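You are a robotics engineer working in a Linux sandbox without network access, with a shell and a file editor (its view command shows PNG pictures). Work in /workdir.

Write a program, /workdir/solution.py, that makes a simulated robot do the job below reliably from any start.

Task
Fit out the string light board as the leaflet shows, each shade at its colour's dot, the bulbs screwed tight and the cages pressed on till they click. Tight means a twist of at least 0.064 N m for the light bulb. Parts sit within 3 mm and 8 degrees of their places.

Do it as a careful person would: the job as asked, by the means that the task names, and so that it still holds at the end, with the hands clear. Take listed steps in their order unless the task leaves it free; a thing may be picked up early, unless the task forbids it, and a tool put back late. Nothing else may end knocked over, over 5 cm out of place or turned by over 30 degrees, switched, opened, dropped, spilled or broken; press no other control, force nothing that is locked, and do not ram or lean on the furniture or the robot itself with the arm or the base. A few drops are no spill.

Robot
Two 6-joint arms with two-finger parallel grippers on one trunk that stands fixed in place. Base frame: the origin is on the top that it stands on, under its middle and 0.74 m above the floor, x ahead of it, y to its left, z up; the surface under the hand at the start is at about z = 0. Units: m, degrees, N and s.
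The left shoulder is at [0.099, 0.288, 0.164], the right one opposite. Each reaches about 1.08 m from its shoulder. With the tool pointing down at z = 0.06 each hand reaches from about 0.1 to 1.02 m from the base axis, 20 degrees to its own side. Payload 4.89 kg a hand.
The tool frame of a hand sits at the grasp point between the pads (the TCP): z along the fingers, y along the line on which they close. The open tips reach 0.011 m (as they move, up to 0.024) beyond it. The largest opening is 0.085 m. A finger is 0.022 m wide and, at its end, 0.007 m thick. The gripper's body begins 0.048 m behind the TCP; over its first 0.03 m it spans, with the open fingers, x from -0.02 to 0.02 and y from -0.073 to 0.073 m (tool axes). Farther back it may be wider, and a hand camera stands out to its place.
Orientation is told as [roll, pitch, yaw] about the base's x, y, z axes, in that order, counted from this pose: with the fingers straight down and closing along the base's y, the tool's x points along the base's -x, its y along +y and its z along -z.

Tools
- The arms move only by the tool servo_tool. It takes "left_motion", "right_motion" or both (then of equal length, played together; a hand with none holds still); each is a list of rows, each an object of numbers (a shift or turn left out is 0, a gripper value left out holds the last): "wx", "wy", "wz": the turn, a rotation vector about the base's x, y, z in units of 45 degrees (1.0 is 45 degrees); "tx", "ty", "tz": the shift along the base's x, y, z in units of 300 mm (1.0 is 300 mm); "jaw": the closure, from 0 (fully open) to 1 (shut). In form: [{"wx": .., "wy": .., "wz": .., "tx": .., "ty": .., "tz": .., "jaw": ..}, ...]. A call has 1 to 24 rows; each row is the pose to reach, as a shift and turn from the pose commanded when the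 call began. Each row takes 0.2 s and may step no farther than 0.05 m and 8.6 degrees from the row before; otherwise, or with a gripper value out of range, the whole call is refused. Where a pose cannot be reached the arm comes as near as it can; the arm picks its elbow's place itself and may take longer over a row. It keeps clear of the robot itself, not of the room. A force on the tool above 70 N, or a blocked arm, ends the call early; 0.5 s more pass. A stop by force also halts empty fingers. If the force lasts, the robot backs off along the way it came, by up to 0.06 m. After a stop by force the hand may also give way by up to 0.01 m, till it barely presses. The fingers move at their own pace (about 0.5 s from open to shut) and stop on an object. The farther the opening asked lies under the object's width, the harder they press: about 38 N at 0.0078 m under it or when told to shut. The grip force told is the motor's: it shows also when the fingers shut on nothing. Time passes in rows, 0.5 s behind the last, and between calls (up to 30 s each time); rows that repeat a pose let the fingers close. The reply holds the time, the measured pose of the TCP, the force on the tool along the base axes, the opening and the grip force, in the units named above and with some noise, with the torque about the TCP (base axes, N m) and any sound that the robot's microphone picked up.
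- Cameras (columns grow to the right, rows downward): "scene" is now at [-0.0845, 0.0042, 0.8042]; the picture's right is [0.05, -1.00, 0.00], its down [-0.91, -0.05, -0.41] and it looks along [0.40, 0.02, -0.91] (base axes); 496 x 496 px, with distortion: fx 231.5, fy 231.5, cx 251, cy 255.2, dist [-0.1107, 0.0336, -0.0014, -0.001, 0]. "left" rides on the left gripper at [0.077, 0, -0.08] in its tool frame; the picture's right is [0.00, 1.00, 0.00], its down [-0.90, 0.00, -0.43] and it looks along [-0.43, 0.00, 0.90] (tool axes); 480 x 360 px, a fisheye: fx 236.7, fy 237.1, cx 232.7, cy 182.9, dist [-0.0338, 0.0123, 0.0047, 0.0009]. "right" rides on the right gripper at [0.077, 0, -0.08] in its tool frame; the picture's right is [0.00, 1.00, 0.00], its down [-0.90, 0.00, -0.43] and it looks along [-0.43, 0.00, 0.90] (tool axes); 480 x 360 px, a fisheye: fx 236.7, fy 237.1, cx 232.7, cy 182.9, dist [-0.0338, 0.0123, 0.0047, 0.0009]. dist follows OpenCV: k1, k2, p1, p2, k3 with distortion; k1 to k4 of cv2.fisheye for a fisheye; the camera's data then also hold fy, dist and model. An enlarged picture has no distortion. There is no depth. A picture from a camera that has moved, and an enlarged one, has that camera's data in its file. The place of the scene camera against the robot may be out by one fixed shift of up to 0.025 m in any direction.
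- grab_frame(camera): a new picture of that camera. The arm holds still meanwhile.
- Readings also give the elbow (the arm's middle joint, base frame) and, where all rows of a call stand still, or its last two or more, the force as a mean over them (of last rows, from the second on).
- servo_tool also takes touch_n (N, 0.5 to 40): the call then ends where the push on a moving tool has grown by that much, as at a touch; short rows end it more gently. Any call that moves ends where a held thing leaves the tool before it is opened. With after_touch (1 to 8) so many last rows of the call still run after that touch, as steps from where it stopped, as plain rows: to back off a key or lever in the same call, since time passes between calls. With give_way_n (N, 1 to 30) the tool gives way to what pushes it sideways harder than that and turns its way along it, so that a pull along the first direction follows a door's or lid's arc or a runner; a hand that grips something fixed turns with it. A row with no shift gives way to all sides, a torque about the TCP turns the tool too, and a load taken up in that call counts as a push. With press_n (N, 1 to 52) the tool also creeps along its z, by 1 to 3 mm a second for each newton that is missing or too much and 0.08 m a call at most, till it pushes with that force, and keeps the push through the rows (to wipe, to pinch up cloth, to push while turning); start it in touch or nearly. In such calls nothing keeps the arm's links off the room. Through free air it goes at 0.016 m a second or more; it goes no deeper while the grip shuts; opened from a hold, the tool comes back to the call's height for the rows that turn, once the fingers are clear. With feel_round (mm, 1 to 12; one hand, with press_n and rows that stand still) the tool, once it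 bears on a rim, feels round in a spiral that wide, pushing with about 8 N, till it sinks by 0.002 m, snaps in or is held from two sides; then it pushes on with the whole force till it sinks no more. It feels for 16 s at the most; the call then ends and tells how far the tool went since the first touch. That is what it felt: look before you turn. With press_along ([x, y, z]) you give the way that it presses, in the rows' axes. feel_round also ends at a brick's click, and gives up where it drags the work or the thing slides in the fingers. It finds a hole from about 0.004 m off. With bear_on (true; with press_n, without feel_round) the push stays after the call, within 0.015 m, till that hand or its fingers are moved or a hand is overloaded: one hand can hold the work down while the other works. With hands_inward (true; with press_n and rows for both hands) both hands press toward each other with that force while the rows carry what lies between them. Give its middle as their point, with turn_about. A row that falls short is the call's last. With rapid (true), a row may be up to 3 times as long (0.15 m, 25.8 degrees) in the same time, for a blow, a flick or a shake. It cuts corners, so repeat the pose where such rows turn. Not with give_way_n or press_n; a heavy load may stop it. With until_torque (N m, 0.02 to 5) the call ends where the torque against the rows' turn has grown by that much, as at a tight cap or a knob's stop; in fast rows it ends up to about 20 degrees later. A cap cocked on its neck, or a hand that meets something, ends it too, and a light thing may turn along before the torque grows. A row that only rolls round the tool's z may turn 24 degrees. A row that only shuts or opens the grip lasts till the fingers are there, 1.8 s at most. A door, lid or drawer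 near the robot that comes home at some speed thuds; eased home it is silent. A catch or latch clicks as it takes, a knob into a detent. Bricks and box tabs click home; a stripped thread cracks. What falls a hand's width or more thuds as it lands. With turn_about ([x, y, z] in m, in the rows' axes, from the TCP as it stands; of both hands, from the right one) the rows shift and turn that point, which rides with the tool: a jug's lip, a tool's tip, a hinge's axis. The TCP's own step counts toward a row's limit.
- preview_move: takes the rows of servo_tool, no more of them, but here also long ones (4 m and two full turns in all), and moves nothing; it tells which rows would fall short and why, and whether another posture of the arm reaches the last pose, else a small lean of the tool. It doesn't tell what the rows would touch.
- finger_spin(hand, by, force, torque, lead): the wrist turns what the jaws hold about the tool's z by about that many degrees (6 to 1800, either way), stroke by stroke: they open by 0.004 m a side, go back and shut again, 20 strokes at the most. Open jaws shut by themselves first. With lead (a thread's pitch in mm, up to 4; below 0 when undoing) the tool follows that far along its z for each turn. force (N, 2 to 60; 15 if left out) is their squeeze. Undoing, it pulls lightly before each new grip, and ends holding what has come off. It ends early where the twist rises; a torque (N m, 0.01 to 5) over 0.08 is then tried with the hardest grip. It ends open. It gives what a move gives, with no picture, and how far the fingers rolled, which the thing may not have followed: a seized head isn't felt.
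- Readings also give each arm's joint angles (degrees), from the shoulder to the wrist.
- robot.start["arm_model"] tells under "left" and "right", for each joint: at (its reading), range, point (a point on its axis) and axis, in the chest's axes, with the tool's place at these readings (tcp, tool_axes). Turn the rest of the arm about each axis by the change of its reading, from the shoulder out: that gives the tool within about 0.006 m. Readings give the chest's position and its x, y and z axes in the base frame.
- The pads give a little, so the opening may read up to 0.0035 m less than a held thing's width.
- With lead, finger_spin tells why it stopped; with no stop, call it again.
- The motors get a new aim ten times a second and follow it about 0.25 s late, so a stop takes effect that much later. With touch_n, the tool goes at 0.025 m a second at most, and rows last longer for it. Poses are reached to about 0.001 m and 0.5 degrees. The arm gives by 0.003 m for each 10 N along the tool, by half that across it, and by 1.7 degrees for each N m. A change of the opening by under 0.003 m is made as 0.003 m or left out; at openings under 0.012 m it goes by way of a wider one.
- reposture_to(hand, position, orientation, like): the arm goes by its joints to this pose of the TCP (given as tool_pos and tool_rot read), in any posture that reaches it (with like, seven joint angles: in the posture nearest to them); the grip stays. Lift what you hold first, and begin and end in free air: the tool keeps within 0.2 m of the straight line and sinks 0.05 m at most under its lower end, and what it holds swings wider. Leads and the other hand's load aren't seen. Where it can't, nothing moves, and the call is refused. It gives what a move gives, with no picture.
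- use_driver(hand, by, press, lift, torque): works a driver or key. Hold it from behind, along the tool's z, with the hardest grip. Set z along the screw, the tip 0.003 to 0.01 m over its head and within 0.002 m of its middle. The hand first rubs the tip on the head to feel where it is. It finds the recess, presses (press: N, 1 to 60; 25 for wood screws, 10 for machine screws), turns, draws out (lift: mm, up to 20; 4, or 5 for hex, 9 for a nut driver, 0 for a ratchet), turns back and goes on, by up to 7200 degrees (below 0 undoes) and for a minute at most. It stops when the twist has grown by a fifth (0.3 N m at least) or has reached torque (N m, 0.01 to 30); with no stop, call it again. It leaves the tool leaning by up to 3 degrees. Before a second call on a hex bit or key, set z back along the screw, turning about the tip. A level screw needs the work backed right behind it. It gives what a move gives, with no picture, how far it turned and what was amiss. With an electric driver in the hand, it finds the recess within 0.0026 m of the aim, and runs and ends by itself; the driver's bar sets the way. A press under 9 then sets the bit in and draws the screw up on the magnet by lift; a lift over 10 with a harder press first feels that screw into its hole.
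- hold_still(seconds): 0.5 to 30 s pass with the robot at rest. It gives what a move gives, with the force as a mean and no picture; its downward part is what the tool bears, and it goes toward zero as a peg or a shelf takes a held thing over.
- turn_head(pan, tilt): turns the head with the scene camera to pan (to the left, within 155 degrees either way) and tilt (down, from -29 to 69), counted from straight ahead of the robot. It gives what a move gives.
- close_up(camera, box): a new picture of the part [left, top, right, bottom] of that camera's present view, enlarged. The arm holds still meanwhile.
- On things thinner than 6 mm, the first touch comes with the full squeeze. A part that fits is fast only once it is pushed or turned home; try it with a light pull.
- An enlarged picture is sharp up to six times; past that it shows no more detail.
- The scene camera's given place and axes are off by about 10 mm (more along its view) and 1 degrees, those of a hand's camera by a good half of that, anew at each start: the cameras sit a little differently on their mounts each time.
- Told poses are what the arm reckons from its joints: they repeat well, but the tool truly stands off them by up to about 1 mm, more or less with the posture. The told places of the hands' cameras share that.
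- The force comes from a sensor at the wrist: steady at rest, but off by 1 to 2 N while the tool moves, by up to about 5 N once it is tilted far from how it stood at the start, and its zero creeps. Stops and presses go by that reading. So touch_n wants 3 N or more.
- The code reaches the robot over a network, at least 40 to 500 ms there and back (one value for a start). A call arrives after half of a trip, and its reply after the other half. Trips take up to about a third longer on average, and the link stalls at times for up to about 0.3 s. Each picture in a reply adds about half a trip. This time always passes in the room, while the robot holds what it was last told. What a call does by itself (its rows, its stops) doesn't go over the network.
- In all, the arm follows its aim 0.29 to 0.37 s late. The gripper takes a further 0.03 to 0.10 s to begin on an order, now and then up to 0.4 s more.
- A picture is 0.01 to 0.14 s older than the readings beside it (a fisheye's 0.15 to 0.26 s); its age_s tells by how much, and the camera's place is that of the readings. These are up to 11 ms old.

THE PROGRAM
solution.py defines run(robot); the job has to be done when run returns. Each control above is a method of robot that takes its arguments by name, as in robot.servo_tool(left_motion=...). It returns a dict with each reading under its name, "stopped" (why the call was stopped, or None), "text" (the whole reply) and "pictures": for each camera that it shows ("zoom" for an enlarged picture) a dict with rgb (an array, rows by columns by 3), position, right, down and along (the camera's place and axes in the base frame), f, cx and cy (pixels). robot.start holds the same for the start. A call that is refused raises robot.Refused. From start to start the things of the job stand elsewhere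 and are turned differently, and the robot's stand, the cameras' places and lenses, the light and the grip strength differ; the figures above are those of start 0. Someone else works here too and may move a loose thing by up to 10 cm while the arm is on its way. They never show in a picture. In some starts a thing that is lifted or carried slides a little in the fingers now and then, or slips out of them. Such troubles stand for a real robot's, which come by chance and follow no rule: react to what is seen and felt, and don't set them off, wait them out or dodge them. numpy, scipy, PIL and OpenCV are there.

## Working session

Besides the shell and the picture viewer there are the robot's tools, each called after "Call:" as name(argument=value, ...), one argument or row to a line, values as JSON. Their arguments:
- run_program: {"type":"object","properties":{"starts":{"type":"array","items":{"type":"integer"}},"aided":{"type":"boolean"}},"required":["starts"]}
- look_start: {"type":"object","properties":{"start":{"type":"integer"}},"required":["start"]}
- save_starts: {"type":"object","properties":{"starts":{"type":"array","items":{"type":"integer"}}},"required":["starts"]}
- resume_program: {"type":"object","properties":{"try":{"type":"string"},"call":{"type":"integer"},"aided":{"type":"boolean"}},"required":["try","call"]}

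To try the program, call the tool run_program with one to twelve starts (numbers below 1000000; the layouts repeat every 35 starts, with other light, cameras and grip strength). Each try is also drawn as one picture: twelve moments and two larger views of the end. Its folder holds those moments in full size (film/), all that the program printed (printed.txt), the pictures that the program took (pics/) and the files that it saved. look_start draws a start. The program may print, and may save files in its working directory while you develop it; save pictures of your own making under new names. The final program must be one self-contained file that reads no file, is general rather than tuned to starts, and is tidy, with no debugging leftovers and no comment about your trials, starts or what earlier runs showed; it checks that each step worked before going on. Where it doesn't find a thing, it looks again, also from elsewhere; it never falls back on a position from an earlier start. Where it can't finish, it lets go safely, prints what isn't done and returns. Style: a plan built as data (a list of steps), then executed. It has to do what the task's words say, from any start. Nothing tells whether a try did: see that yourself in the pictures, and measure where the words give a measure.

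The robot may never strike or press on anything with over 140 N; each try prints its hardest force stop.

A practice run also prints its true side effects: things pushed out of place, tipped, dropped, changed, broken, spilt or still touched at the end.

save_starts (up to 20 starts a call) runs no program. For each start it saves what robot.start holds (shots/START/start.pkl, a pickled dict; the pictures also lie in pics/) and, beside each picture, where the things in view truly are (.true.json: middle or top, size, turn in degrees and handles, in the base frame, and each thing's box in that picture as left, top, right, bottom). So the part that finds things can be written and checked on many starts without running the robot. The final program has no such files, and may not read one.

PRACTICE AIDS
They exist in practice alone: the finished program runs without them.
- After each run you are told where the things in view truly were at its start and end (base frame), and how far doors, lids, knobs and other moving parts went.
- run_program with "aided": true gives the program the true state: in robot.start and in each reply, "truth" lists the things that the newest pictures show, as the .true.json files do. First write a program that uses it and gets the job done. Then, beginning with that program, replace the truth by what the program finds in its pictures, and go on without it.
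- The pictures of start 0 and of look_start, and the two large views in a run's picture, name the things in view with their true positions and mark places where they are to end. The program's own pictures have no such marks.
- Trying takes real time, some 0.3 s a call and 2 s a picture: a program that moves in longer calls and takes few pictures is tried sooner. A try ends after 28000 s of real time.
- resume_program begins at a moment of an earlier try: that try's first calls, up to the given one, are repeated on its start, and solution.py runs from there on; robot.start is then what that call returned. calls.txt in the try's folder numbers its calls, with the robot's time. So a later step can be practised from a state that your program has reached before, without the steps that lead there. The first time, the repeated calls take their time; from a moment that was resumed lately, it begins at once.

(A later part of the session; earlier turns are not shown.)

```bash
cd /workdir && cat src/g_job.py
```

```text
# ---------------------------------------------------------------- the work

# Where the left hand looks from; the right one does the same, mirrored.
SURVEY = [hand_pose(*view) for view in (
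    ((0.32, 0.60, 0.32), 0, 25), ((0.42, 0.42, 0.34), 0, 15), ((0.52, 0.26, 0.36), 0, 15),
    ((0.42, 0.12, 0.34), 0, 15), ((0.28, 0.12, 0.28), 0, 25), ((0.33, 0.33, 0.28), 0, 30))]
FURTHER_SURVEY = [hand_pose(*view) for view in (
    ((0.48, 0.50, 0.32), 0, 0), ((0.38, 0.22, 0.24), -60, 20), ((0.36, 0.0, 0.24), -60, 20),
    ((0.20, 0.0, 0.24), -90, 20), ((0.20, -0.2, 0.28), -90, 0), ((0.24, 0.68, 0.28), 90, 20))]
CALIBRATION = [hand_pose((0, 0, 0.25)), shift(z=0.14) @ turn(x=25) @ hand_pose((0, 0, 0)),
               hand_pose((-0.04, 0, 0.14), 0, -25),
               *(hand_pose((-0.07, 0.04, 0.15), yaw) for yaw in (60, 0, -60, -120, -170))]

THREAD_LEAD = 0.003
FIRST_TURN = 150      # degrees by which a bulb is started in its thread
STROKE = 320          # degrees that the wrist turns with one grip
BINDING_TURN = 110    # degrees before its end from where a bulb is turned gently
TIGHT_TWIST = 0.10    # N m, well over the 0.064 asked for
WORKING_REACH = 0.78  # from an arm's base, for work on a socket
ATTEMPTS = 14

Step = namedtuple("Step", "action shape socket")


class Job:
    """The steps of the work. Each raises Setback if it didn't work, and can then be run again."""

    def __init__(self, robot):
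        self.rig, self.bench = Rig(robot), Bench()
        self.hand = self.rig.hands[0]    # the hand at work
        self.pick = None                 # the way last chosen to take a part
        self.calibrated = set()
        self.begun = set()               # (shape, socket) for each part that has been brought to the board
        head = robot.start["pictures"]["scene"]
        self.centre_on(head["position"][1] - head["position"][2] * head["along"][1] / head["along"][2])

    def centre_on(self, y):
        """Moves the area to search toward work that is far to one side; tells whether it moved much."""
        before, aside = self.bench.centre[1], np.clip(y, -0.3, 0.3) * (abs(y) > 0.2)
        self.bench.centre, self.rig.sidelines = (AREA_X, aside), placed(shift(y=aside), SIDELINES)
        return abs(aside - before) > 0.15

    def placers(self, step):
        """The hands that can work on the step's socket, the nearer one first."""
        def span(hand):
            return np.linalg.norm((self.bench.seat(step.socket, 0)[:3, 3] * hand.arm.mirror - hand.arm.base)[:2])

        nearer, farther = sorted(self.rig.hands, key=span)
        return [nearer, farther] if span(farther) < WORKING_REACH else [nearer]

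    def move(self, hand, goal, opening=None):
        self.rig.travel(hand, goal, self.bench.solids(), opening)

    def make_way(self, hand, goal=None):
        """Has the other hand parked, and so that this one can get to the goal."""
        other, solids = self.rig.other(hand), self.bench.solids()
        for park in sorted(map(other.arm.sided, PARKS), key=lambda park: not near(park, other.aim, 0.01, 5)):
            if self.rig.route(other, park, solids) is not None and (
                    goal is None or self.rig.route(hand, goal, solids, other_pose=park) is not None):
                return self.move(other, park)
        raise Setback(f"the {other.name} arm can't make way")

    # ------------------------------------------------ looking

    def look_from(self, hand, poses):
        """Whole views from those of the poses that the hand can get to."""
        self.make_way(hand)
        self.hand, views = hand, []
        for pose in poses:
            if self.rig.route(hand, pose, self.bench.solids(), gripper_balls(FULL_OPENING)) is not None:
                self.move(hand, pose, FULL_OPENING)
                views.append(self.rig.picture(hand))
        return views

    def look_round(self, poses):
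        hands, aside = (self.hand, self.rig.other(self.hand)), shift(y=self.bench.centre[1])
        return [view for hand in hands for view in self.look_from(hand, [aside @ hand.arm.sided(at) for at in poses])]

    def survey(self):
        """Finds everything on the table afresh; looks from other places too if something is missing."""
        bench = self.bench
        views = self.look_round(SURVEY)
        try:
            bench.find_fixtures(views)
        except Setback:
            bench.find_fixtures(self.look_round(FURTHER_SURVEY))
        if self.centre_on(bench.board[1, 3]):
            views = self.look_round(SURVEY)
            bench.find_fixtures(views)
        for hand in (self.hand, self.rig.other(self.hand)):
            if hand not in self.calibrated:
                self.calibrate(hand)
        bench.find_loose(views, anyhow=False)
        if bench.not_there[1:] or any(map(bench.missing, STOCK)):
            bench.find_loose(views + self.look_round(FURTHER_SURVEY), anyhow=True)

    def calibrate(self, hand):
        """Corrects a hand camera's place from views of the dots: of the near ones, if the board is far away."""
        board = self.bench.board
        nearer = shift(y=np.clip(-hand.arm.side * board[1, 3] - 0.2, 0, 0.2))
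        views = self.look_from(hand, [board @ hand.arm.sided(nearer @ pose) for pose in CALIBRATION])
        agreed = 0
        if len(views) > 4:
            board, _ = calibrate(views, [match([view], BOARD_BLOTS[1:], [board], 0.016, (0.06, 0.18), 0.0015)[0][1]
                                         for view in views])
            board, agreed = calibrate(views, [board] * len(views))
        if agreed < 0.55:
            hand.camera.correction = np.eye(4)
            raise Setback(f"the {hand.name} camera's views of the dots don't agree")
        self.bench.board = board
        self.calibrated.add(hand)

    def sight_part(self, hand, part):
        """A close look at a loose part and its neighbours."""
        reach = (part.shape.size + 0.02) * np.concatenate([np.eye(3), -np.eye(3)])
        view = self.rig.picture(hand, part.pose[:3, 3] + reach)
        pose = locate(view, part.shape, part.pose)
        if pose is None:
            self.bench.not_there.append(part)
            self.bench.stale = True
            raise Setback(f"the {part.shape.kind} is not where it was seen")
        part.pose = pose
        self.bench.tray = fit_tray([view], self.bench.tray, 0.004)
        for other in self.bench.loose:
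            if other is not part and near(other.pose, pose, 0.1, np.inf):
                seen, support = fit([view], other.shape.outline, other.pose, (0.005, 0.005, 0.001, 1, 1, 8))
                other.pose = seen if support > 1.3 * other.shape.plain else other.pose

    def sight_socket(self, hand, socket, points):
        """A close-up of the points and the dots round a socket, from which the board's pose is renewed."""
        bench, middle = self.bench, np.clip(socket, 1, 3)
        dots = box_corners((DOT_X - 0.012,), SOCKET_Y[[middle - 1, middle + 1]] + (0.012, -0.012), (DOT_Z,))
        view = self.rig.picture(hand, np.concatenate([carry(bench.board, dots), points]))
        board, support = fit_board([view], bench.board)
        if support < 0.45:
            bench.stale = True
            self.move(hand, bench.board @ hand_pose((0, 0, 0.26)))
            whole = self.rig.picture(hand)
            bench.find_board([whole])
            bench.board = fit_board([whole], bench.board)[0]
            raise Setback("the board is not where it was seen")
        bench.board = board
        return view

    def sight_load(self, hand, view):
        """Renews where the held part is in the fingers: it may have slid down, or else swung between them.

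        Held from its top, it is midway between the fingers; the camera's place is trimmed till it shows so.
        """
        shape = LOOK_IN_FINGERS.get(hand.load, hand.load)
        taken, support, enough = hand.pose @ hand.grasp, 0, max(shape.plain, SURE)
        if fit_to_place(hand):
            guesses = [shift(z=-slid) @ taken for slid in np.arange(0, 0.45 * shape.half_length + 0.002, 0.003)]
            pose, support = best_fit([view], shape, guesses, (0.002, 0.002, 0.003, 0.3, 0.3, 0.3))
            if support > max(1.2 * shape.plain, SURE):
                hand.camera.correction = shift(-carry(inverse(hand.pose), pose[:3, 3])[1]) @ hand.camera.correction
        if support < enough and not shape.flat:
            middle, axis = hand.grasp[:3, 3], hand.grasp[:3, 2]
            pinch = shift(*middle + axis * dot(0.008 * UP - middle, axis))
            guesses = [hand.pose @ shift(z=slid) @ pinch @ turn(y=swung) @ inverse(pinch) @ hand.grasp
                       for swung in sorted(range(-96, 97, 12), key=abs) for slid in (0, 0.005, 0.01)]
            pose, support = best_fit([view], shape, guesses, (0.002, 0.002, 0.002, 1.5, 8, 1.5), hand.pose[:3, :3])
        if support > shape.plain:
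            hand.grasp = centred(inverse(hand.pose) @ pose)
        if support < enough:
            self.put_down(hand)
            raise Setback("the part is not in the fingers as it was taken")

    def inspect(self, step, height):
        """A close-up of the place over the step's socket where its part is to be."""
        hand, bench, shape = self.hand, self.bench, step.shape
        above = bench.seat(step.socket, SEAT_HEIGHT[shape.kind] + shape.half_length) @ hand_pose((0, 0, 0.05))
        self.make_way(hand, above)
        self.move(hand, above)
        return self.sight_socket(hand, step.socket, carry(bench.seat(step.socket, height), shape.balls[:, :3] * 1.5))

    def sits(self, step, view, height, leeway):
        """Whether the view shows the step's part upright on its socket, at this height or within the leeway of it."""
        guesses = [self.bench.seat(step.socket, height + high) for high in (0, 2 * leeway / 3, -2 * leeway / 3)]
        pose, support = best_fit([view], step.shape, guesses, (0.0015, 0.0015, 0.003, 1, 1, 1))
        return support > 1.3 * step.shape.plain and abs(pose[2, 3] - height) < leeway

    def perched(self, step, view):
        """The pose of the step's part if the view shows it on the socket in any way at all, else None."""
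        shape, seat = step.shape, self.bench.seat(step.socket, SEAT_HEIGHT[step.shape.kind])
        guesses = [seat @ shift(z=high) @ turn(*tilt) for high in (0, 0.008, 0.016)
                   for tilt in ((0, 0), (0, 30), (0, -30), (25, 0), (-25, 0))]
        pose, support = best_fit([view], shape, guesses, (0.0015, 0.0015, 0.006, 8, 8, 8))
        tinted = likeness(shape.colour, view.colours(carry(seat, circle(0.8 * shape.radius, 0.008))[None])).mean()
        return pose if support > 0.8 * shape.plain or (shape.flat and tinted > 0.25) else None

    def take_stock(self, step):
        """Notes whether the step's part is fitted, lies loose on its socket or isn't there; rights a cocked ring."""
        bench, key, height = self.bench, (step.shape, step.socket), SEAT_HEIGHT[step.shape.kind]
        for _ in range(4):
            view = self.inspect(step, height)
            seated = self.sits(step, view, *SEATED[step.shape.kind])
            pose = None if seated else self.perched(step, view)
            if pose is None or step.shape is not RING:
                break
            self.seat_ring(step, high_side(view, bench.seat(step.socket, COCKED_HEIGHT)))
        else:
            raise Setback("the ring hangs on the neck")
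        bench.loose = [part for part in bench.loose if bench.socket_under(part) != step.socket]
        height = bench.fitted.pop(key, height)
        if seated:
            bench.fitted[key] = height
        elif pose is not None:
            bench.loose.append(Part(step.shape, pose))
        else:
            bench.stale |= bench.missing(step.shape) > 0
        return seated

    # ------------------------------------------------ handling

    def close_on(self, hand, shape, hold, tool):
        """Goes in to a grasp and closes the fingers; lets go again if they don't find the part's width."""
        rig, opening = self.rig, hand.opening
        rig.slide(hand, tool @ shift(z=-min(HOVER, np.linalg.norm(hand.aim[:3, 3] - tool[:3, 3]))))
        if rig.slide(hand, tool, 0.045, touch_n=6):
            if not near(hand.pose, tool, 0.004, 5):
                raise Setback("the fingers met something on the way in")
            rig.slide(hand, hand.aim @ shift(z=tip_reach(opening) - tip_reach(hold.closed) - 0.0015))
        rig.grip(hand, hold.closed)
        found = hand.squeeze < 12 if shape is RING else -0.005 < hand.width - hold.width < 0.003
        if not (hand.holds() and found):
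            rig.grip(hand, opening)
            raise Setback(f"the fingers didn't find the {shape.kind}")

    def fetch(self, step):
        """Takes a loose part for the step and lifts it: the one that lies on its socket, if any does."""
        rig, bench, shape = self.rig, self.bench, step.shape
        if bench.stale or not bench.loose_parts(shape):
            self.survey()
        parts = bench.loose_parts(shape)
        if not parts:
            raise Setback(f"no {shape.kind} is to be seen")
        parts = [part for part in parts if bench.socket_under(part) == step.socket] or parts
        pick = self.pick = choose_pick(rig, bench, parts, rig.hands, self.placers(step))
        hand = self.hand = pick.hand
        for _ in range(4):
            self.move(rig.other(hand), pick.park)
            self.move(hand, pick.tool @ shift(z=-HOVER), pick.opening)
            self.sight_part(hand, pick.part)
            pick = self.pick = choose_pick(rig, bench, [pick.part], [hand], self.placers(step))
            if near(hand.aim, pick.tool @ shift(z=-HOVER), 0.012, 16) and near(rig.other(hand).aim, pick.park, 0.01, 5):
                break
        else:
            raise Setback(f"the {shape.kind} seems to lie differently at each look")
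        if pick.gap < -0.007 and not any(near(failed, pick.tool, 0.04, np.inf) for failed in bench.mishaps):
            raise Setback(f"no room for the fingers round the {shape.kind}")
        rig.follow(hand, [hand.aim], pick.opening)
        self.close_on(hand, shape, pick.hold, pick.tool)
        hand.load, hand.grasp = shape, centred(inverse(hand.pose) @ pick.part.pose)
        rig.slide(hand, hand.aim @ shift(z=-0.045), 0.015)
        bench.loose.remove(pick.part)
        if pick.hold.cost >= MAKESHIFT or (shape is RING and pick.part.pose[2, 3] > RING.half_length + 0.001):
            self.pick = None
            self.put_down(hand)
            raise Setback(f"the {shape.kind} had to be moved to where it can be taken well")

    def hand_over(self):
        """Passes the part to the other hand, which takes it from the top; stops short if it has shifted meanwhile."""
        rig, giver, taker = self.rig, self.hand, self.rig.other(self.hand)
        shape, hold = giver.load, HOLDS[giver.load.kind][0]
        self.make_way(giver)
        offer, take = choose_offer(rig, self.bench, giver, hold.width + 0.018)
        self.move(giver, offer)
        self.sight_load(giver, rig.picture(giver, carry(giver.pose @ giver.grasp, shape.balls[:, :3] * 1.6)))
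        part = giver.pose @ giver.grasp
        tool = frame(part[:3, 3], part[:3, 2], -take[:3, 0]) @ inverse(hold.grasp)
        if near(tool, take, 0.007, 8):
            rig.travel(taker, tool @ shift(z=-HOVER), self.bench.solids() + [shape.solid(part)], hold.width + 0.018)
            self.close_on(taker, shape, hold, tool)
            taker.load, taker.grasp, self.hand = shape, centred(inverse(taker.pose) @ part), taker
            self.let_go(giver, 0.06)

    def let_go(self, hand, back=0.03):
        hand.load = None
        self.rig.grip(hand, min(hand.width + 0.014, FULL_OPENING))
        self.rig.slide(hand, hand.aim @ shift(z=-back), 0.02)

    def put_down(self, hand):
        """Sets what the hand may hold on a free spot of the table."""
        rig, bench = self.rig, self.bench
        if hand.holds():
            self.make_way(hand)
            tool = choose_spot(rig, bench, hand)
            self.move(hand, shift(z=HOVER) @ tool)
            rig.slide(hand, tool, 0.045, touch_n=4)
            bench.loose.append(Part(hand.load, hand.pose @ hand.grasp))
        else:
            bench.stale = True
        self.let_go(hand)

    def over_socket(self, step, height):
        """The pose of the hand that holds its part upright over the socket at this height."""
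        grasp = self.hand.grasp
        return self.bench.seat(step.socket, height) @ inverse(frame(grasp[:3, 3], grasp[:3, 2], (-1, 0, 0)))

    # ------------------------------------------------ the steps

    def put_on(self, step):
        """Puts a part on its socket, unless it is seen to be there; a bulb is also started in its thread."""
        rig, shape = self.rig, step.shape
        if self.hand.load is None:
            if self.hand not in self.placers(step):
                self.hand = rig.other(self.hand)
            if (shape, step.socket) in self.begun and self.take_stock(step):
                return
            self.fetch(step)
        self.begun.add((shape, step.socket))
        self.line_up(step)
        hand, rig.heard = self.hand, ""
        if shape is not RING:    # squashed by the fingers, a ring fits over the neck only as they open
            self.lower(hand, step)
        if shape is BULB:
            self.start_thread(hand, step)
        self.let_go(hand)
        if not self.take_stock(step):
            raise Setback(f"the {shape.kind} doesn't sit on its socket")

    def line_up(self, step):
        """Brings the held part upright over its socket, just clear of it, by what the camera shows of both."""
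        shape = step.shape
        entry = ENTRY_HEIGHT[shape.kind] + shape.half_length
        for _ in range(6):
            if not fit_to_place(self.hand):
                self.hand_over()
                continue
            hand, above = self.hand, self.over_socket(step, entry + 0.008)
            self.make_way(hand, above)
            self.move(hand, above)
            points = carry(hand.pose @ hand.grasp, shape.balls[:, :3] * 1.6)
            view = self.sight_socket(hand, step.socket, points)
            self.sight_load(hand, view)
            self.bench.board = fit_board([view], self.bench.board)[0]
            if fit_to_place(hand) and near(hand.pose, self.over_socket(step, entry + 0.008), 0.005, 4):
                return self.rig.home_in(hand, self.over_socket(step, entry + 0.001))
        raise Setback(f"the {shape.kind} doesn't stay put in the fingers")

    def lower(self, hand, step):
        """Lowers the part till it bears on its seat, feeling round for the way in if it catches."""
        def too_high():
            return (hand.pose @ hand.grasp)[2, 3] > height + 0.0025

        height = SEAT_HEIGHT[step.shape.kind]
        if not self.rig.slide(hand, self.over_socket(step, height - 0.007), 0.045, touch_n=4):
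            raise Setback(f"the {step.shape.kind} met no seat")
        if too_high():
            self.rig.feel_round(hand)
        if too_high():
            raise Setback(f"the {step.shape.kind} caught on the way down")

    def seat_ring(self, step, high):
        """Levels a ring that hangs on the neck with its high side at this heading, then presses it down."""
        rig, bench = self.rig, self.bench

        def edge_at(out, facing, lean):
            """The shut fingers lean to the high side, with their low edge just over the neck, so far out."""
            edge = bench.seat(step.socket, ENTRY_HEIGHT["ring"] + 0.002)[:3, 3] + out * heading(high)
            return hand_pose(edge, high + 90 - 90 * facing, lean * facing) @ shift(0.011 * facing, 0, -tip_reach(0))

        def tips_at(height, turned):
            return hand_pose(bench.seat(step.socket, height + tip_reach(0.027))[:3, 3], (high + turned + 90) % 180 - 90)

        def ease(way):
            hand, facing, lean = way
            park = rig.other(hand).arm.sided(PARKS[0])
            body = rig.clearance(hand, approach(edge_at(0, facing, lean), 0.025), [], gripper_balls(0), park)[1].min()
            return min(body, BODY_MARGIN) + 0.001 * (2 * (hand is self.hand) + facing * heading(high)[0] + lean)

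        hand, facing, lean = max(product(self.placers(step), (1, -1), (25, 17, 10)), key=ease)
        if hand is not self.hand:
            self.hand = hand
            self.inspect(step, COCKED_HEIGHT)
        inner, outer = edge_at(-0.004, facing, lean), edge_at(0.009, facing, lean)
        self.make_way(hand, inner @ shift(z=-0.025))
        self.move(hand, inner @ shift(z=-0.025), 0.002)
        rig.home_in(hand, inner @ shift(z=-0.014))
        if not rig.slide(hand, inner, 0.002, touch_n=4):
            rig.slide(hand, outer, 0.001, touch_n=8)
        rig.slide(hand, hand.aim @ shift(z=-0.022))
        for turned in (90, 0, 45, -45):
            self.move(hand, tips_at(0.08, turned), 0.027)
            rig.slide(hand, tips_at(0.054, turned), 0.002, touch_n=10)
            stuck = hand.pose[2, 3] > tips_at(0.0555, turned)[2, 3]
            rig.slide(hand, tips_at(0.08, turned), opening=0.05)
            if not stuck:
                return

    def start_thread(self, hand, step):
        """Turns the bulb a first bit about the socket's own axis."""
        axis = self.bench.seat(step.socket, 0)
        angles = np.arange(7.5, min(hand.arm.clockwise_room(hand.aim), FIRST_TURN), 7.5)
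        screws = [axis @ turn(z=-angle) @ shift(z=-THREAD_LEAD * angle / 360) @ inverse(axis) for angle in angles]
        hand.load = None    # from here on it is not to be pulled at
        self.rig.follow(hand, [screw @ hand.aim for screw in screws], until_torque=0.08)
        if hand.holds() and (hand.pose @ hand.grasp)[2, 3] > SEAT_HEIGHT["bulb"] + 0.0025:
            hand.load = BULB
            raise Setback("the bulb didn't take the thread")

    def tighten(self, step):
        """Screws a started bulb in, stroke by stroke, till the twist shows it tight."""
        self.put_on(step)
        rig, hand, bench, hold, key = self.rig, self.hand, self.bench, HOLDS["bulb"][0], (BULB, step.socket)
        bench.fitted[key] = min(bench.fitted[key], SEAT_HEIGHT["bulb"] - THREAD_LEAD * FIRST_TURN / 360)

        def wound_back():
            tool = bench.seat(step.socket, max(bench.fitted[key], TIGHT_HEIGHT)) @ inverse(hold.grasp)
            return tool @ turn(z=hand.arm.clockwise_room(tool) - STROKE)

        self.move(hand, wound_back() @ shift(z=-0.05), hold.width + 0.012)
        slack = rig.mean_twist(hand)
        for _ in range(6):
            self.close_on(hand, BULB, hold, wound_back())
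            if self.stroke(hand, key, slack):
                break
            rig.grip(hand, hold.width + 0.012)
            rig.roll(hand, hand.arm.clockwise_room(hand.aim) - STROKE)
        else:
            raise Setback("the bulb turns without getting tight")
        self.let_go(hand)
        if not self.sits(step, self.inspect(step, TIGHT_HEIGHT), TIGHT_HEIGHT, 0.002):
            raise Setback("the bulb is tight, but not down in its socket")
        bench.fitted[key] = TIGHT_HEIGHT

    def stroke(self, hand, key, slack):
        """Turns the held bulb till it is tight or the wrist is at its end, gently where it may bind."""
        rig, fitted, binds = self.rig, self.bench.fitted, False
        while (room := hand.arm.clockwise_room(hand.aim)) > 6:
            free = (fitted[key] - TIGHT_HEIGHT) / THREAD_LEAD * 360 - BINDING_TURN
            if binds:
                rig.roll(hand, 4)
                if hand.twist - slack > TIGHT_TWIST - 0.01 and rig.mean_twist(hand) - slack > TIGHT_TWIST:
                    return True
                binds = hand.twist - slack > 0.025
            else:
                degrees, pace = (min(free, room), 23) if free > 20 else (room, 6)
                binds = rig.roll(hand, degrees, pace, THREAD_LEAD, until_torque=0.06)
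            fitted[key] -= THREAD_LEAD * (room - hand.arm.clockwise_room(hand.aim)) / 360
        return False

    def press(self, step):
        """Presses a cage home with the tips of the shut fingers."""
        self.put_on(step)
        rig, hand = self.rig, self.hand
        top = self.bench.seat(step.socket, SEAT_HEIGHT["cage"] + CAGE.half_length) @ hand_pose((0, 0, tip_reach(0)))
        for force in (20, 30):
            self.move(hand, top @ shift(z=-0.018), 0.002)
            rig.slide(hand, top @ shift(z=-0.003))
            rig.slide(hand, top @ shift(z=0.016), 0.002, touch_n=force)
            rig.slide(hand, top @ shift(z=-0.018), rest=1)
            if "snap" in rig.heard or "click" in rig.heard:
                return
        raise Setback("the cage didn't click")

    # ------------------------------------------------ running a plan

    def rise(self):
        for hand in self.rig.hands:
            self.rig.slide(hand, raised(hand.aim, 0.36), 0.045)

    def recover(self, afresh):
        """After a setback: frees the hands that hold nothing and draws them back; afresh also puts a load down,
        parks both hands, changes hands, and looks round if anything is in doubt.
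        """
        if self.pick:
            self.bench.mishaps.append(self.pick.tool)
            self.pick = None
        for hand in (self.rig.other(self.hand), self.hand):
            if hand.load is not None and not hand.holds():
                self.bench.stale |= self.bench.missing(hand.load) > 0
                hand.load = None
            if hand.load is None and hand.holds():
                self.rig.grip(hand, min(hand.width + 0.014, FULL_OPENING))
            if hand.aim[2, 3] < 0.24:
                with suppress(Setback):
                    self.rig.slide(hand, hand.aim @ shift(z=-0.05), rest=2)
        if afresh:
            self.stand_clear()
            self.hand = self.rig.other(self.hand)
            if self.bench.stale:
                self.survey()

    def attempt(self, action, *arguments):
        """Runs an action, and again after each setback; tells whether it worked in the end."""
        for count in range(ATTEMPTS):
            try:
                if count:
                    self.recover(afresh=count % 2 == 0)
                action(self, *arguments)
                return True
            except Setback as setback:
                print(f"{action.__name__}: {setback}")
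        return False

    def stand_clear(self):
        if self.hand.load is not None:
            self.put_down(self.hand)
        for hand in (self.hand, self.rig.other(self.hand)):
            self.make_way(hand)


PLAN = (
    [Step(Job.put_on, RING, socket) for socket in range(5)]
    + [Step(Job.put_on, SHADES[colour], socket) for socket, colour in enumerate(COLOURS)]
    + [Step(action, BULB, socket) for socket in range(5) for action in (Job.put_on, Job.tighten)]
    + [Step(action, CAGE, socket) for socket in range(5) for action in (Job.put_on, Job.press)]
)


def run(robot):
    job = Job(robot)
    ready = job.attempt(Job.rise) and job.attempt(Job.survey)
    undone = []
    for step in PLAN:
        if not ready or any(step.socket == earlier.socket for earlier in undone):
            undone.append(step)
        elif not job.attempt(step.action, step):
            undone.append(step)
            job.attempt(Job.stand_clear)
    job.attempt(Job.stand_clear)
    for step in undone:
        print(f"Not done: {step.action.__name__} the {step.shape.kind} at the {COLOURS[step.socket]} dot")
    if not undone:
        print("The board is fitted out.")
```

```bash
cd /workdir && cat src/f_bench.py
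```

```text
# ---------------------------------------------------------------- what is where

# The height of a part's middle when it has been put on its socket, and of the top that it is lowered over.
SEAT_HEIGHT = {"ring": 0.049, "shade": 0.0617, "bulb": 0.088, "cage": 0.096}
ENTRY_HEIGHT = {"ring": 0.061, "shade": 0.061, "bulb": 0.0705, "cage": 0.117}
# The height at which a part counts as put on, and the leeway; a bulb may be anywhere in its thread.
SEATED = {"ring": (0.049, 0.002), "shade": (0.0617, 0.002), "bulb": (0.085, 0.007), "cage": (0.0955, 0.003)}
TIGHT_HEIGHT = 0.080     # of a bulb that is screwed home
COCKED_HEIGHT = 0.058    # of a ring that hangs cocked on the neck
STOCK = {RING: 5, BULB: 5, CAGE: 5, **dict.fromkeys(SHADES.values(), 1)}


@dataclass(eq=False)
class Part:
    shape: Shape
    pose: np.ndarray


class Bench:
    """The things on the table, as they were last seen."""

    def __init__(self):
        self.centre = (AREA_X, 0.0)    # of the area to search
        self.board = self.tray = self.leaflet = None
        self.loose, self.clutter = [], []
        self.fitted = {}       # (shape, socket): the height of that part's middle
        self.not_there = []    # parts that a close look didn't bear out
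        self.mishaps = []      # poses of a hand taking a part that were followed by a setback
        self.stale = True

    def seat(self, socket, height):
        return self.board @ shift(0, SOCKET_Y[socket], height)

    def fitted_parts(self):
        return [Part(shape, self.seat(socket, height)) for (shape, socket), height in self.fitted.items()]

    def loose_parts(self, shape):
        return [part for part in self.loose if part.shape is shape]

    def socket_under(self, part):
        """The socket that a loose part lies on, or None."""
        x, y, z = carry(inverse(self.board), part.pose[:3, 3])
        return next((k for k in range(5) if np.hypot(x, y - SOCKET_Y[k]) < 0.015 and z > 0.045), None)

    def missing(self, shape):
        return STOCK[shape] - sum(part.shape is shape for part in self.loose + self.fitted_parts())

    def bounds(self):
        return [TABLE, wall_at(NEAREST_WALL if self.leaflet is None else self.leaflet[0, 3] + LEAFLET_TO_WALL)]

    def things(self, but=None):
        """Everything on the table as solids."""
        if self.leaflet is None:
            return []
        parts = [part.shape.solid(part.pose) for part in self.loose + self.fitted_parts() if part is not but]
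        return (placed(self.board, [PLANK, SWITCH_BOX] + SOCKETS) + placed(self.tray, [TRAY])
                + placed(self.leaflet, LEAFLET) + parts + self.clutter)

    def solids(self):
        return self.things() + self.bounds()

    def cover(self):
        """Balls that enclose the sockets and what is fitted on them."""
        return np.concatenate([moved_balls(self.board, SOCKET_COVER)]
                              + [moved_balls(part.pose, part.shape.cover) for part in self.fitted_parts()])

    def find_board(self, views):
        views = best_views(views, np.array([*self.centre, 0]), 6) or views
        score, board = find_flat(views, BOARD_BLOTS, (0.16, 0.27), self.centre, (0.3, 0.45)) if views else (0, None)
        if score < 0.12:
            raise Setback("the board is not to be seen")
        self.board = board

    def find_fixtures(self, views):
        """Finds the board, then the tray and the leaflet behind it."""
        self.find_board(views)
        behind = best_views(views, self.board[:3, 3] + (0.1, 0, 0), 4) or views
        self.tray = find_flat(behind, TRAY_BLOTS, (0.11, 0.17), self.board[:2, 3] + (0.13, 0), (0.07, 0.2))[1]
        self.leaflet = find_flat(behind, LEAFLET_BLOTS, (0.08, 0.26), self.board[:2, 3] + (0.22, 0), (0.12, 0.22))[1]

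    def find_loose(self, views, anyhow):
        """Finds all parts that are still to be fitted, and whatever else is about."""
        for view in views:
            view.blockers = np.concatenate([view.blockers, self.cover()])
        self.tray = fit_tray(best_views(views, self.tray[:3, 3], 4), self.tray, 0.012)
        ignore = ARM_FEET + HEAD_POST[:1] + placed(self.leaflet, [Solid(shift(0.2), (0.2, 0.212, 0.3), 0)])
        self.loose = [part for part in self.loose if self.socket_under(part) is not None and part not in self.not_there]
        for shape in STOCK:
            if self.missing(shape):
                found = [(score + self.likelihood(shape, pose), pose)
                         for score, pose in find_parts(views, self.centre, shape, ignore, anyhow)]
                for score, pose in sorted(found, key=lambda item: -item[0]):
                    others = [part.shape.solid(part.pose) for part in self.loose_parts(shape)]
                    apart = (gap_to(moved_balls(pose, shape.balls), others) > -0.008
                             and distances(pose[:3, 3], others) > 0.009)
                    if score > 0.25 and self.missing(shape) and apart:
                        self.loose.append(Part(shape, pose))
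        parts = [part.shape.solid(part.pose) for part in self.loose]
        hidden = [box for box in self.clutter if 0.006 < distances(box.pose[:3, 3] * (1, 1, 0.3), parts) < 0.04]
        self.clutter = []    # what stands close by a part can't be told from it, so that is kept as it was seen before
        self.clutter = hidden + find_clutter(views, self.centre, self.things() + self.bounds()[1:] + ignore + HEAD_POST)
        self.stale = False

    def likelihood(self, shape, pose):
        """What speaks for or against a part being at a pose, apart from its looks."""
        tray = placed(self.tray, [TRAY])
        doubt = 0.15 * sum(part.shape is shape and near(part.pose, pose, 0.025, np.inf) for part in self.not_there)
        if shape is BULB and pose[2, 2] > 0.95:
            return (0.15 if distances(pose[:3, 3] * (1, 1, 0) + 0.013 * UP, tray) < -0.008 else -0.3) - doubt
        sunk = gap_to(moved_balls(pose, shape.balls), tray + placed(self.board, [PLANK])) < -0.007
        return -0.3 * sunk - 0.08 * (abs(pose[2, 2]) > 0.1 and pose[2, 2] < 0.95) - doubt


# ---------------------------------------------------------------- ways to take a part

HOVER = 0.065    # how far from a grasp or a free spot the hand stops before it goes on by touch
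PARKS = [hand_pose((0.12, 0.85, 0.38), 60), hand_pose((0.46, 0.62, 0.38)), hand_pose((-0.16, 0.84, 0.38), 100)]
RESTING_LEANS = {"ring": (0, 180), "shade": (0,), "bulb": (90,), "cage": (0, 90)}
OFFER_SPOTS = [(0.20, 0, 0.11), (0.23, 0, 0.14), (0.27, 0, 0.17), (0.30, 0, 0.22)]

# grasp: the part's pose in the tool frame; width: the part's there; closed: the opening to ask for.
# A hold that costs MAKESHIFT or more serves only to move the part to where it can be taken better.
MAKESHIFT = 0.9
Hold = namedtuple("Hold", "grasp width closed cost")
Pick = namedtuple("Pick", "merit gap hand part hold tool opening park")


def holds(width, closed, at, depth, tilts, cost=0.0, corner=0.0, signs=(1, -1)):
    """Holds that put the point so far along the part's axis at this depth between the pads.

    A tilt of 0 is from the part's top, one of 90 from its side; with a plus sign, the top points to the camera's
    side. With a corner, tilted fingers take the part that far off their middle, where their tips reach lowest.
    """
    return [Hold(shift(-corner * np.sign(np.tan(np.radians(tilt))), 0, depth) @ turn(y=180 - tilt) @ shift(z=-at),
                 width, closed, cost) for tilt in {sign * tilt for tilt in tilts for sign in signs}]


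def end_to_end(length, depth):
    """Makeshift holds with a finger on each end of a part, for when there is no room beside it."""
    return [Hold(shift(z=depth) @ turn(x=end), length, length - 0.004, MAKESHIFT + 0.2) for end in (90, -90)]


HOLDS = {
    "ring": [*holds(0.036, 0.022, -0.0027, 0.0239, [0]),
             *holds(0.036, 0.022, -0.0027, 0.0239, [15, 30], 0.3, 0.008),
             *holds(0.036, 0.022, -0.002, 0.0239, [40, 50], MAKESHIFT, 0.009),
             *holds(0.036, 0.022, 0, 0.012, [70, 90], MAKESHIFT)],
    "shade": [*holds(0.058, 0.0527, -0.0052, 0.0197, [0]),
              *holds(0.058, 0.0527, -0.0065, 0.0197, [15, 30], 0.2, 0.008),
              *holds(0.058, 0.0527, -0.004, 0.0197, [40, 50], MAKESHIFT, 0.008),
              *holds(0.058, 0.0527, 0, 0.008, [70, 90, 110], MAKESHIFT),
              *holds(0.058, 0.0527, 0.004, 0.0197, [138], MAKESHIFT, 0.008, signs=[1])],
    "bulb": [*holds(0.037, 0.033, 0, 0.024, [0]),
             *holds(0.029, 0.023, -0.019, 0.0075, [75, 90, 105], 0.3),
             *holds(0.029, 0.023, -0.019, 0.017, [90], 0.5),
             *holds(0.013, 0.007, -0.033, 0.012, [90], 0.45, signs=[1]),
             *holds(0.013, 0.007, -0.033, 0.012, [90], MAKESHIFT, signs=[-1]),
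             *holds(0.037, 0.032, 0.012, 0.014, range(30, 181, 15), MAKESHIFT),
             *holds(0.037, 0.032, 0.022, 0.014, [90], MAKESHIFT),
             *end_to_end(0.074, 0.003)],
    "cage": [*holds(0.051, 0.045, 0, 0.022, [0]),
             *holds(0.051, 0.045, -0.028, 0.004, [75, 90, 105], 0.3),
             *holds(0.051, 0.045, -0.019, 0.004, [90], 0.5),
             *holds(0.051, 0.045, -0.028, 0.008, range(120, 181, 15), 0.6),
             *holds(0.051, 0.045, 0.010, 0.008, range(30, 136, 15), MAKESHIFT),
             *end_to_end(0.076, 0.001)],
}


def centred(grasp):
    """A grasp as the closed fingers leave it: midway between them, its axis along their line or square to it."""
    middle, axis = grasp[:3, 3] * (1, 0, 1), grasp[:3, 2]
    if abs(axis[1]) > 0.7:
        return frame(middle, axis * (0, 1, 0))
    return frame(middle, axis * (1, 0, 1), np.cross((0, 1, 0), axis))


def fit_to_place(holder):
    """Whether a hand or a hold has the part enough from its top to put it on a socket."""
    return angle_between(holder.grasp[:3, 2], -UP) < 36


def approach(tool, length=HOVER):
    return np.array([tool @ shift(z=-back) for back in np.linspace(0, length, 4)])


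def pick_options(rig, bench, hand, part, placers):
    """The ways in which this hand can reach the part, rated by the room that they leave round the gripper.

    A hold is only a makeshift if it would leave the part with a hand that is not one of the placers.
    """
    centre = part.pose[:3, 3]
    solids = [solid for solid in bench.things(part) + HEAD_POST + ARM_FEET if distances(centre, [solid]) < 0.2]
    own = frame(centre, part.pose[:3, 2], UP if abs(part.pose[2, 2]) < 0.9 else hand.aim[:3, 0])
    spins = np.array([own @ turn(z=spin) for spin in range(0, 360, 10)])
    urgent = distances(centre * (1, 1, 0), placed(bench.board, [PLANK])) < 0.035    # it gets harder as the board fills
    for hold in HOLDS[part.shape.kind]:
        if hold.cost < MAKESHIFT and (hand if fit_to_place(hold) else rig.other(hand)) not in placers:
            hold = hold._replace(cost=hold.cost + MAKESHIFT)
        tools = spins @ inverse(hold.grasp)
        tools = tools[tools[:, 2, 2] < -0.62]
        if not len(tools):
            continue
        tips = box_corners((-0.011, 0.011), np.array([-1, 1]) * (hold.width / 2 + 0.012), (tip_reach(hold.closed),))
        too_low = np.maximum(0.0013 - carry(tools, tips)[..., 2].min(axis=1), 0) / -tools[:, 2, 2]
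        tools[:, :3, 3] -= too_low[:, None] * tools[:, :3, 2]
        merit = (2 * urgent - hold.cost - 60 * too_low - 0.006 * angle_between(tools[:, :3, 2], -UP)
                 - 0.0015 * np.linalg.norm(turn_between(hand.aim, tools), axis=1)
                 - 0.4 * max(0, -hand.arm.side * centre[1]) - 0.15 * np.linalg.norm(hand.aim[:3, 3] - centre))
        for failed in bench.mishaps:
            apart = np.linalg.norm(tools[:, :3, 3] - failed[:3, 3], axis=1)
            similar = (np.abs(tools[:, :3, 1] @ failed[:3, 1]) > 0.8) & (apart < 0.045)
            same = (tools[:, :3, 2] @ failed[:3, 2] > 0.98) & (apart < 0.008)
            merit -= similar * (0.2 + 0.2 * same)
        able = hand.arm.posture(tools)[1] & (too_low < 0.5 * min(part.shape.half_length, part.shape.radius))
        ways = np.array([approach(tool) for tool in tools]).reshape(-1, 4, 4)
        for play, cost in ((0.018, 0), (0.011, 0.15), (0.006, 0.4)):
            opening = min(hold.width + play, FULL_OPENING)
            gaps = gap_to(moved_balls(ways, gripper_balls(opening)), solids).reshape(-1, 4)
            gap = gaps.min(axis=1)
            rated = merit - cost + 180 * np.minimum(gap, 0.005) + 20 * np.minimum(gap, 0.02)
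            for k in np.flatnonzero(able & (gaps[:, -1] > 0.003)):
                yield Pick(rated[k], gap[k], hand, part, hold, tools[k], opening, None)


def choose_pick(rig, bench, parts, hands, placers):
    """The best way to take one of the parts, with a place for the other hand meanwhile."""
    options = [pick for part in parts for hand in hands for pick in pick_options(rig, bench, hand, part, placers)]
    best = None
    for pick in sorted(options, key=lambda pick: -pick.merit):
        if best and best.merit >= pick.merit - 0.02:
            break
        hand, other, balls = pick.hand, rig.other(pick.hand), gripper_balls(pick.opening)
        for park in map(other.arm.sided, PARKS):
            room, body = rig.clearance(hand, approach(pick.tool), bench.bounds(), balls, park)
            merit = pick.merit - 30 * max(BODY_MARGIN - body.min(), 0) - 0.02 * (not near(park, other.aim, 0.01, 5))
            if (room.min() > 0 and body.min() > 0.002 and (best is None or merit > best.merit)
                    and rig.route(hand, pick.tool @ shift(z=-HOVER), bench.solids(), balls, park) is not None):
                best = pick._replace(merit=merit, park=park)
    if best is None:
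        raise Setback(f"no way to take a {parts[0].shape.kind}")
    return best


def offer_options(giver):
    """Turns of the giving hand that point its part's top at the other hand, both leaning alike; best first."""
    side, options = giver.arm.side, []
    for lean in (30, 45, 60, 75, 90):
        for swing in (0, -25, 25):
            wanted = (turn(z=swing) @ turn(x=side * lean))[:3, 2]
            for roll in range(0, 360, 15):
                tool = turn(z=swing) @ turn(x=-side * lean) @ hand_pose((0, 0, 0), roll)
                options.append((angle_between((tool @ giver.grasp)[:3, 2], wanted) + 0.3 * abs(swing), tool))
    return [tool for cost, tool in sorted(options, key=lambda item: item[0]) if cost < 40]


def choose_offer(rig, bench, giver, opening):
    """Where the giver is to hold its part, and where the other hand then takes it from the top."""
    taker, solids, options = rig.other(giver), bench.solids(), offer_options(giver)
    top = inverse(HOLDS[giver.load.kind][0].grasp)
    for spot in OFFER_SPOTS:
        for tool in options:
            offer = shift(*(spot - (tool @ giver.grasp)[:3, 3])) @ tool
            room, body = rig.clearance(giver, approach(offer), solids)
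            if room.min() < ROOM_MARGIN or body.min() < BODY_MARGIN:
                continue
            takes = [offer @ giver.grasp @ turn(z=spin) @ top for spin in range(0, 360, 30)]
            ways = np.concatenate([approach(take) for take in takes])
            room, body = rig.clearance(taker, ways, solids, gripper_balls(opening), offer)
            gaps = np.minimum(room - 0.003, body).reshape(-1, 4).min(axis=1)
            if gaps.max() > 0.011 and rig.route(giver, offer, solids) is not None:
                return offer, takes[gaps.argmax()]
    raise Setback("no way to pass the part to the other hand")


def choose_spot(rig, bench, hand):
    """The pose of the hand that sets its part on a free spot before the board, as nearly at rest as may be."""
    solids, rests = bench.solids(), RESTING_LEANS[hand.load.kind]
    spots = grid((0.21, 0), (0.06, 0.21), 0.03, 0.02).reshape(-1, 3)
    room = np.minimum(distances(spots, bench.things() + HEAD_POST + ARM_FEET), 0.08)
    appeal = 300 * room - 20 * np.linalg.norm(spots - hand.aim[:3, 3], axis=1)
    options = []
    for tilt in range(-75, 76, 15):
        for yaw in range(0, 360, 45):
            tool = hand_pose((0, 0, 0), yaw, tilt)
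            part, balls = tool @ hand.grasp, moved_balls(tool, hand.balls())
            lows = balls[:, 2] - balls[:, 3]
            drop = lows[-len(hand.load.balls):].min() - lows.min()
            cost = min(abs(angle_between(part[:3, 2], UP) - lean) for lean in rests) + 0.2 * abs(tilt) + 1500 * drop
            for k in np.argsort(-appeal)[:12]:
                there = shift(*(spots[k, :2] - part[:2, 3]), 0.001 - lows.min()) @ tool
                options.append((cost - appeal[k] + 0.05 * abs(hand.arm.roll(there) - hand.arm.roll(hand.aim)), there))
    for _, tool in sorted(options, key=lambda item: item[0]):
        above = shift(z=HOVER) @ tool
        ways = np.concatenate([[above], approach(tool, 0.03)])
        if (min(map(np.min, rig.clearance(hand, ways, bench.things() + bench.bounds()[1:]))) > 0.008
                and rig.clearance(hand, ways, [TABLE])[0].min() > 0 and rig.route(hand, above, solids) is not None):
            return tool
    raise Setback("no free spot to put the part down")
```

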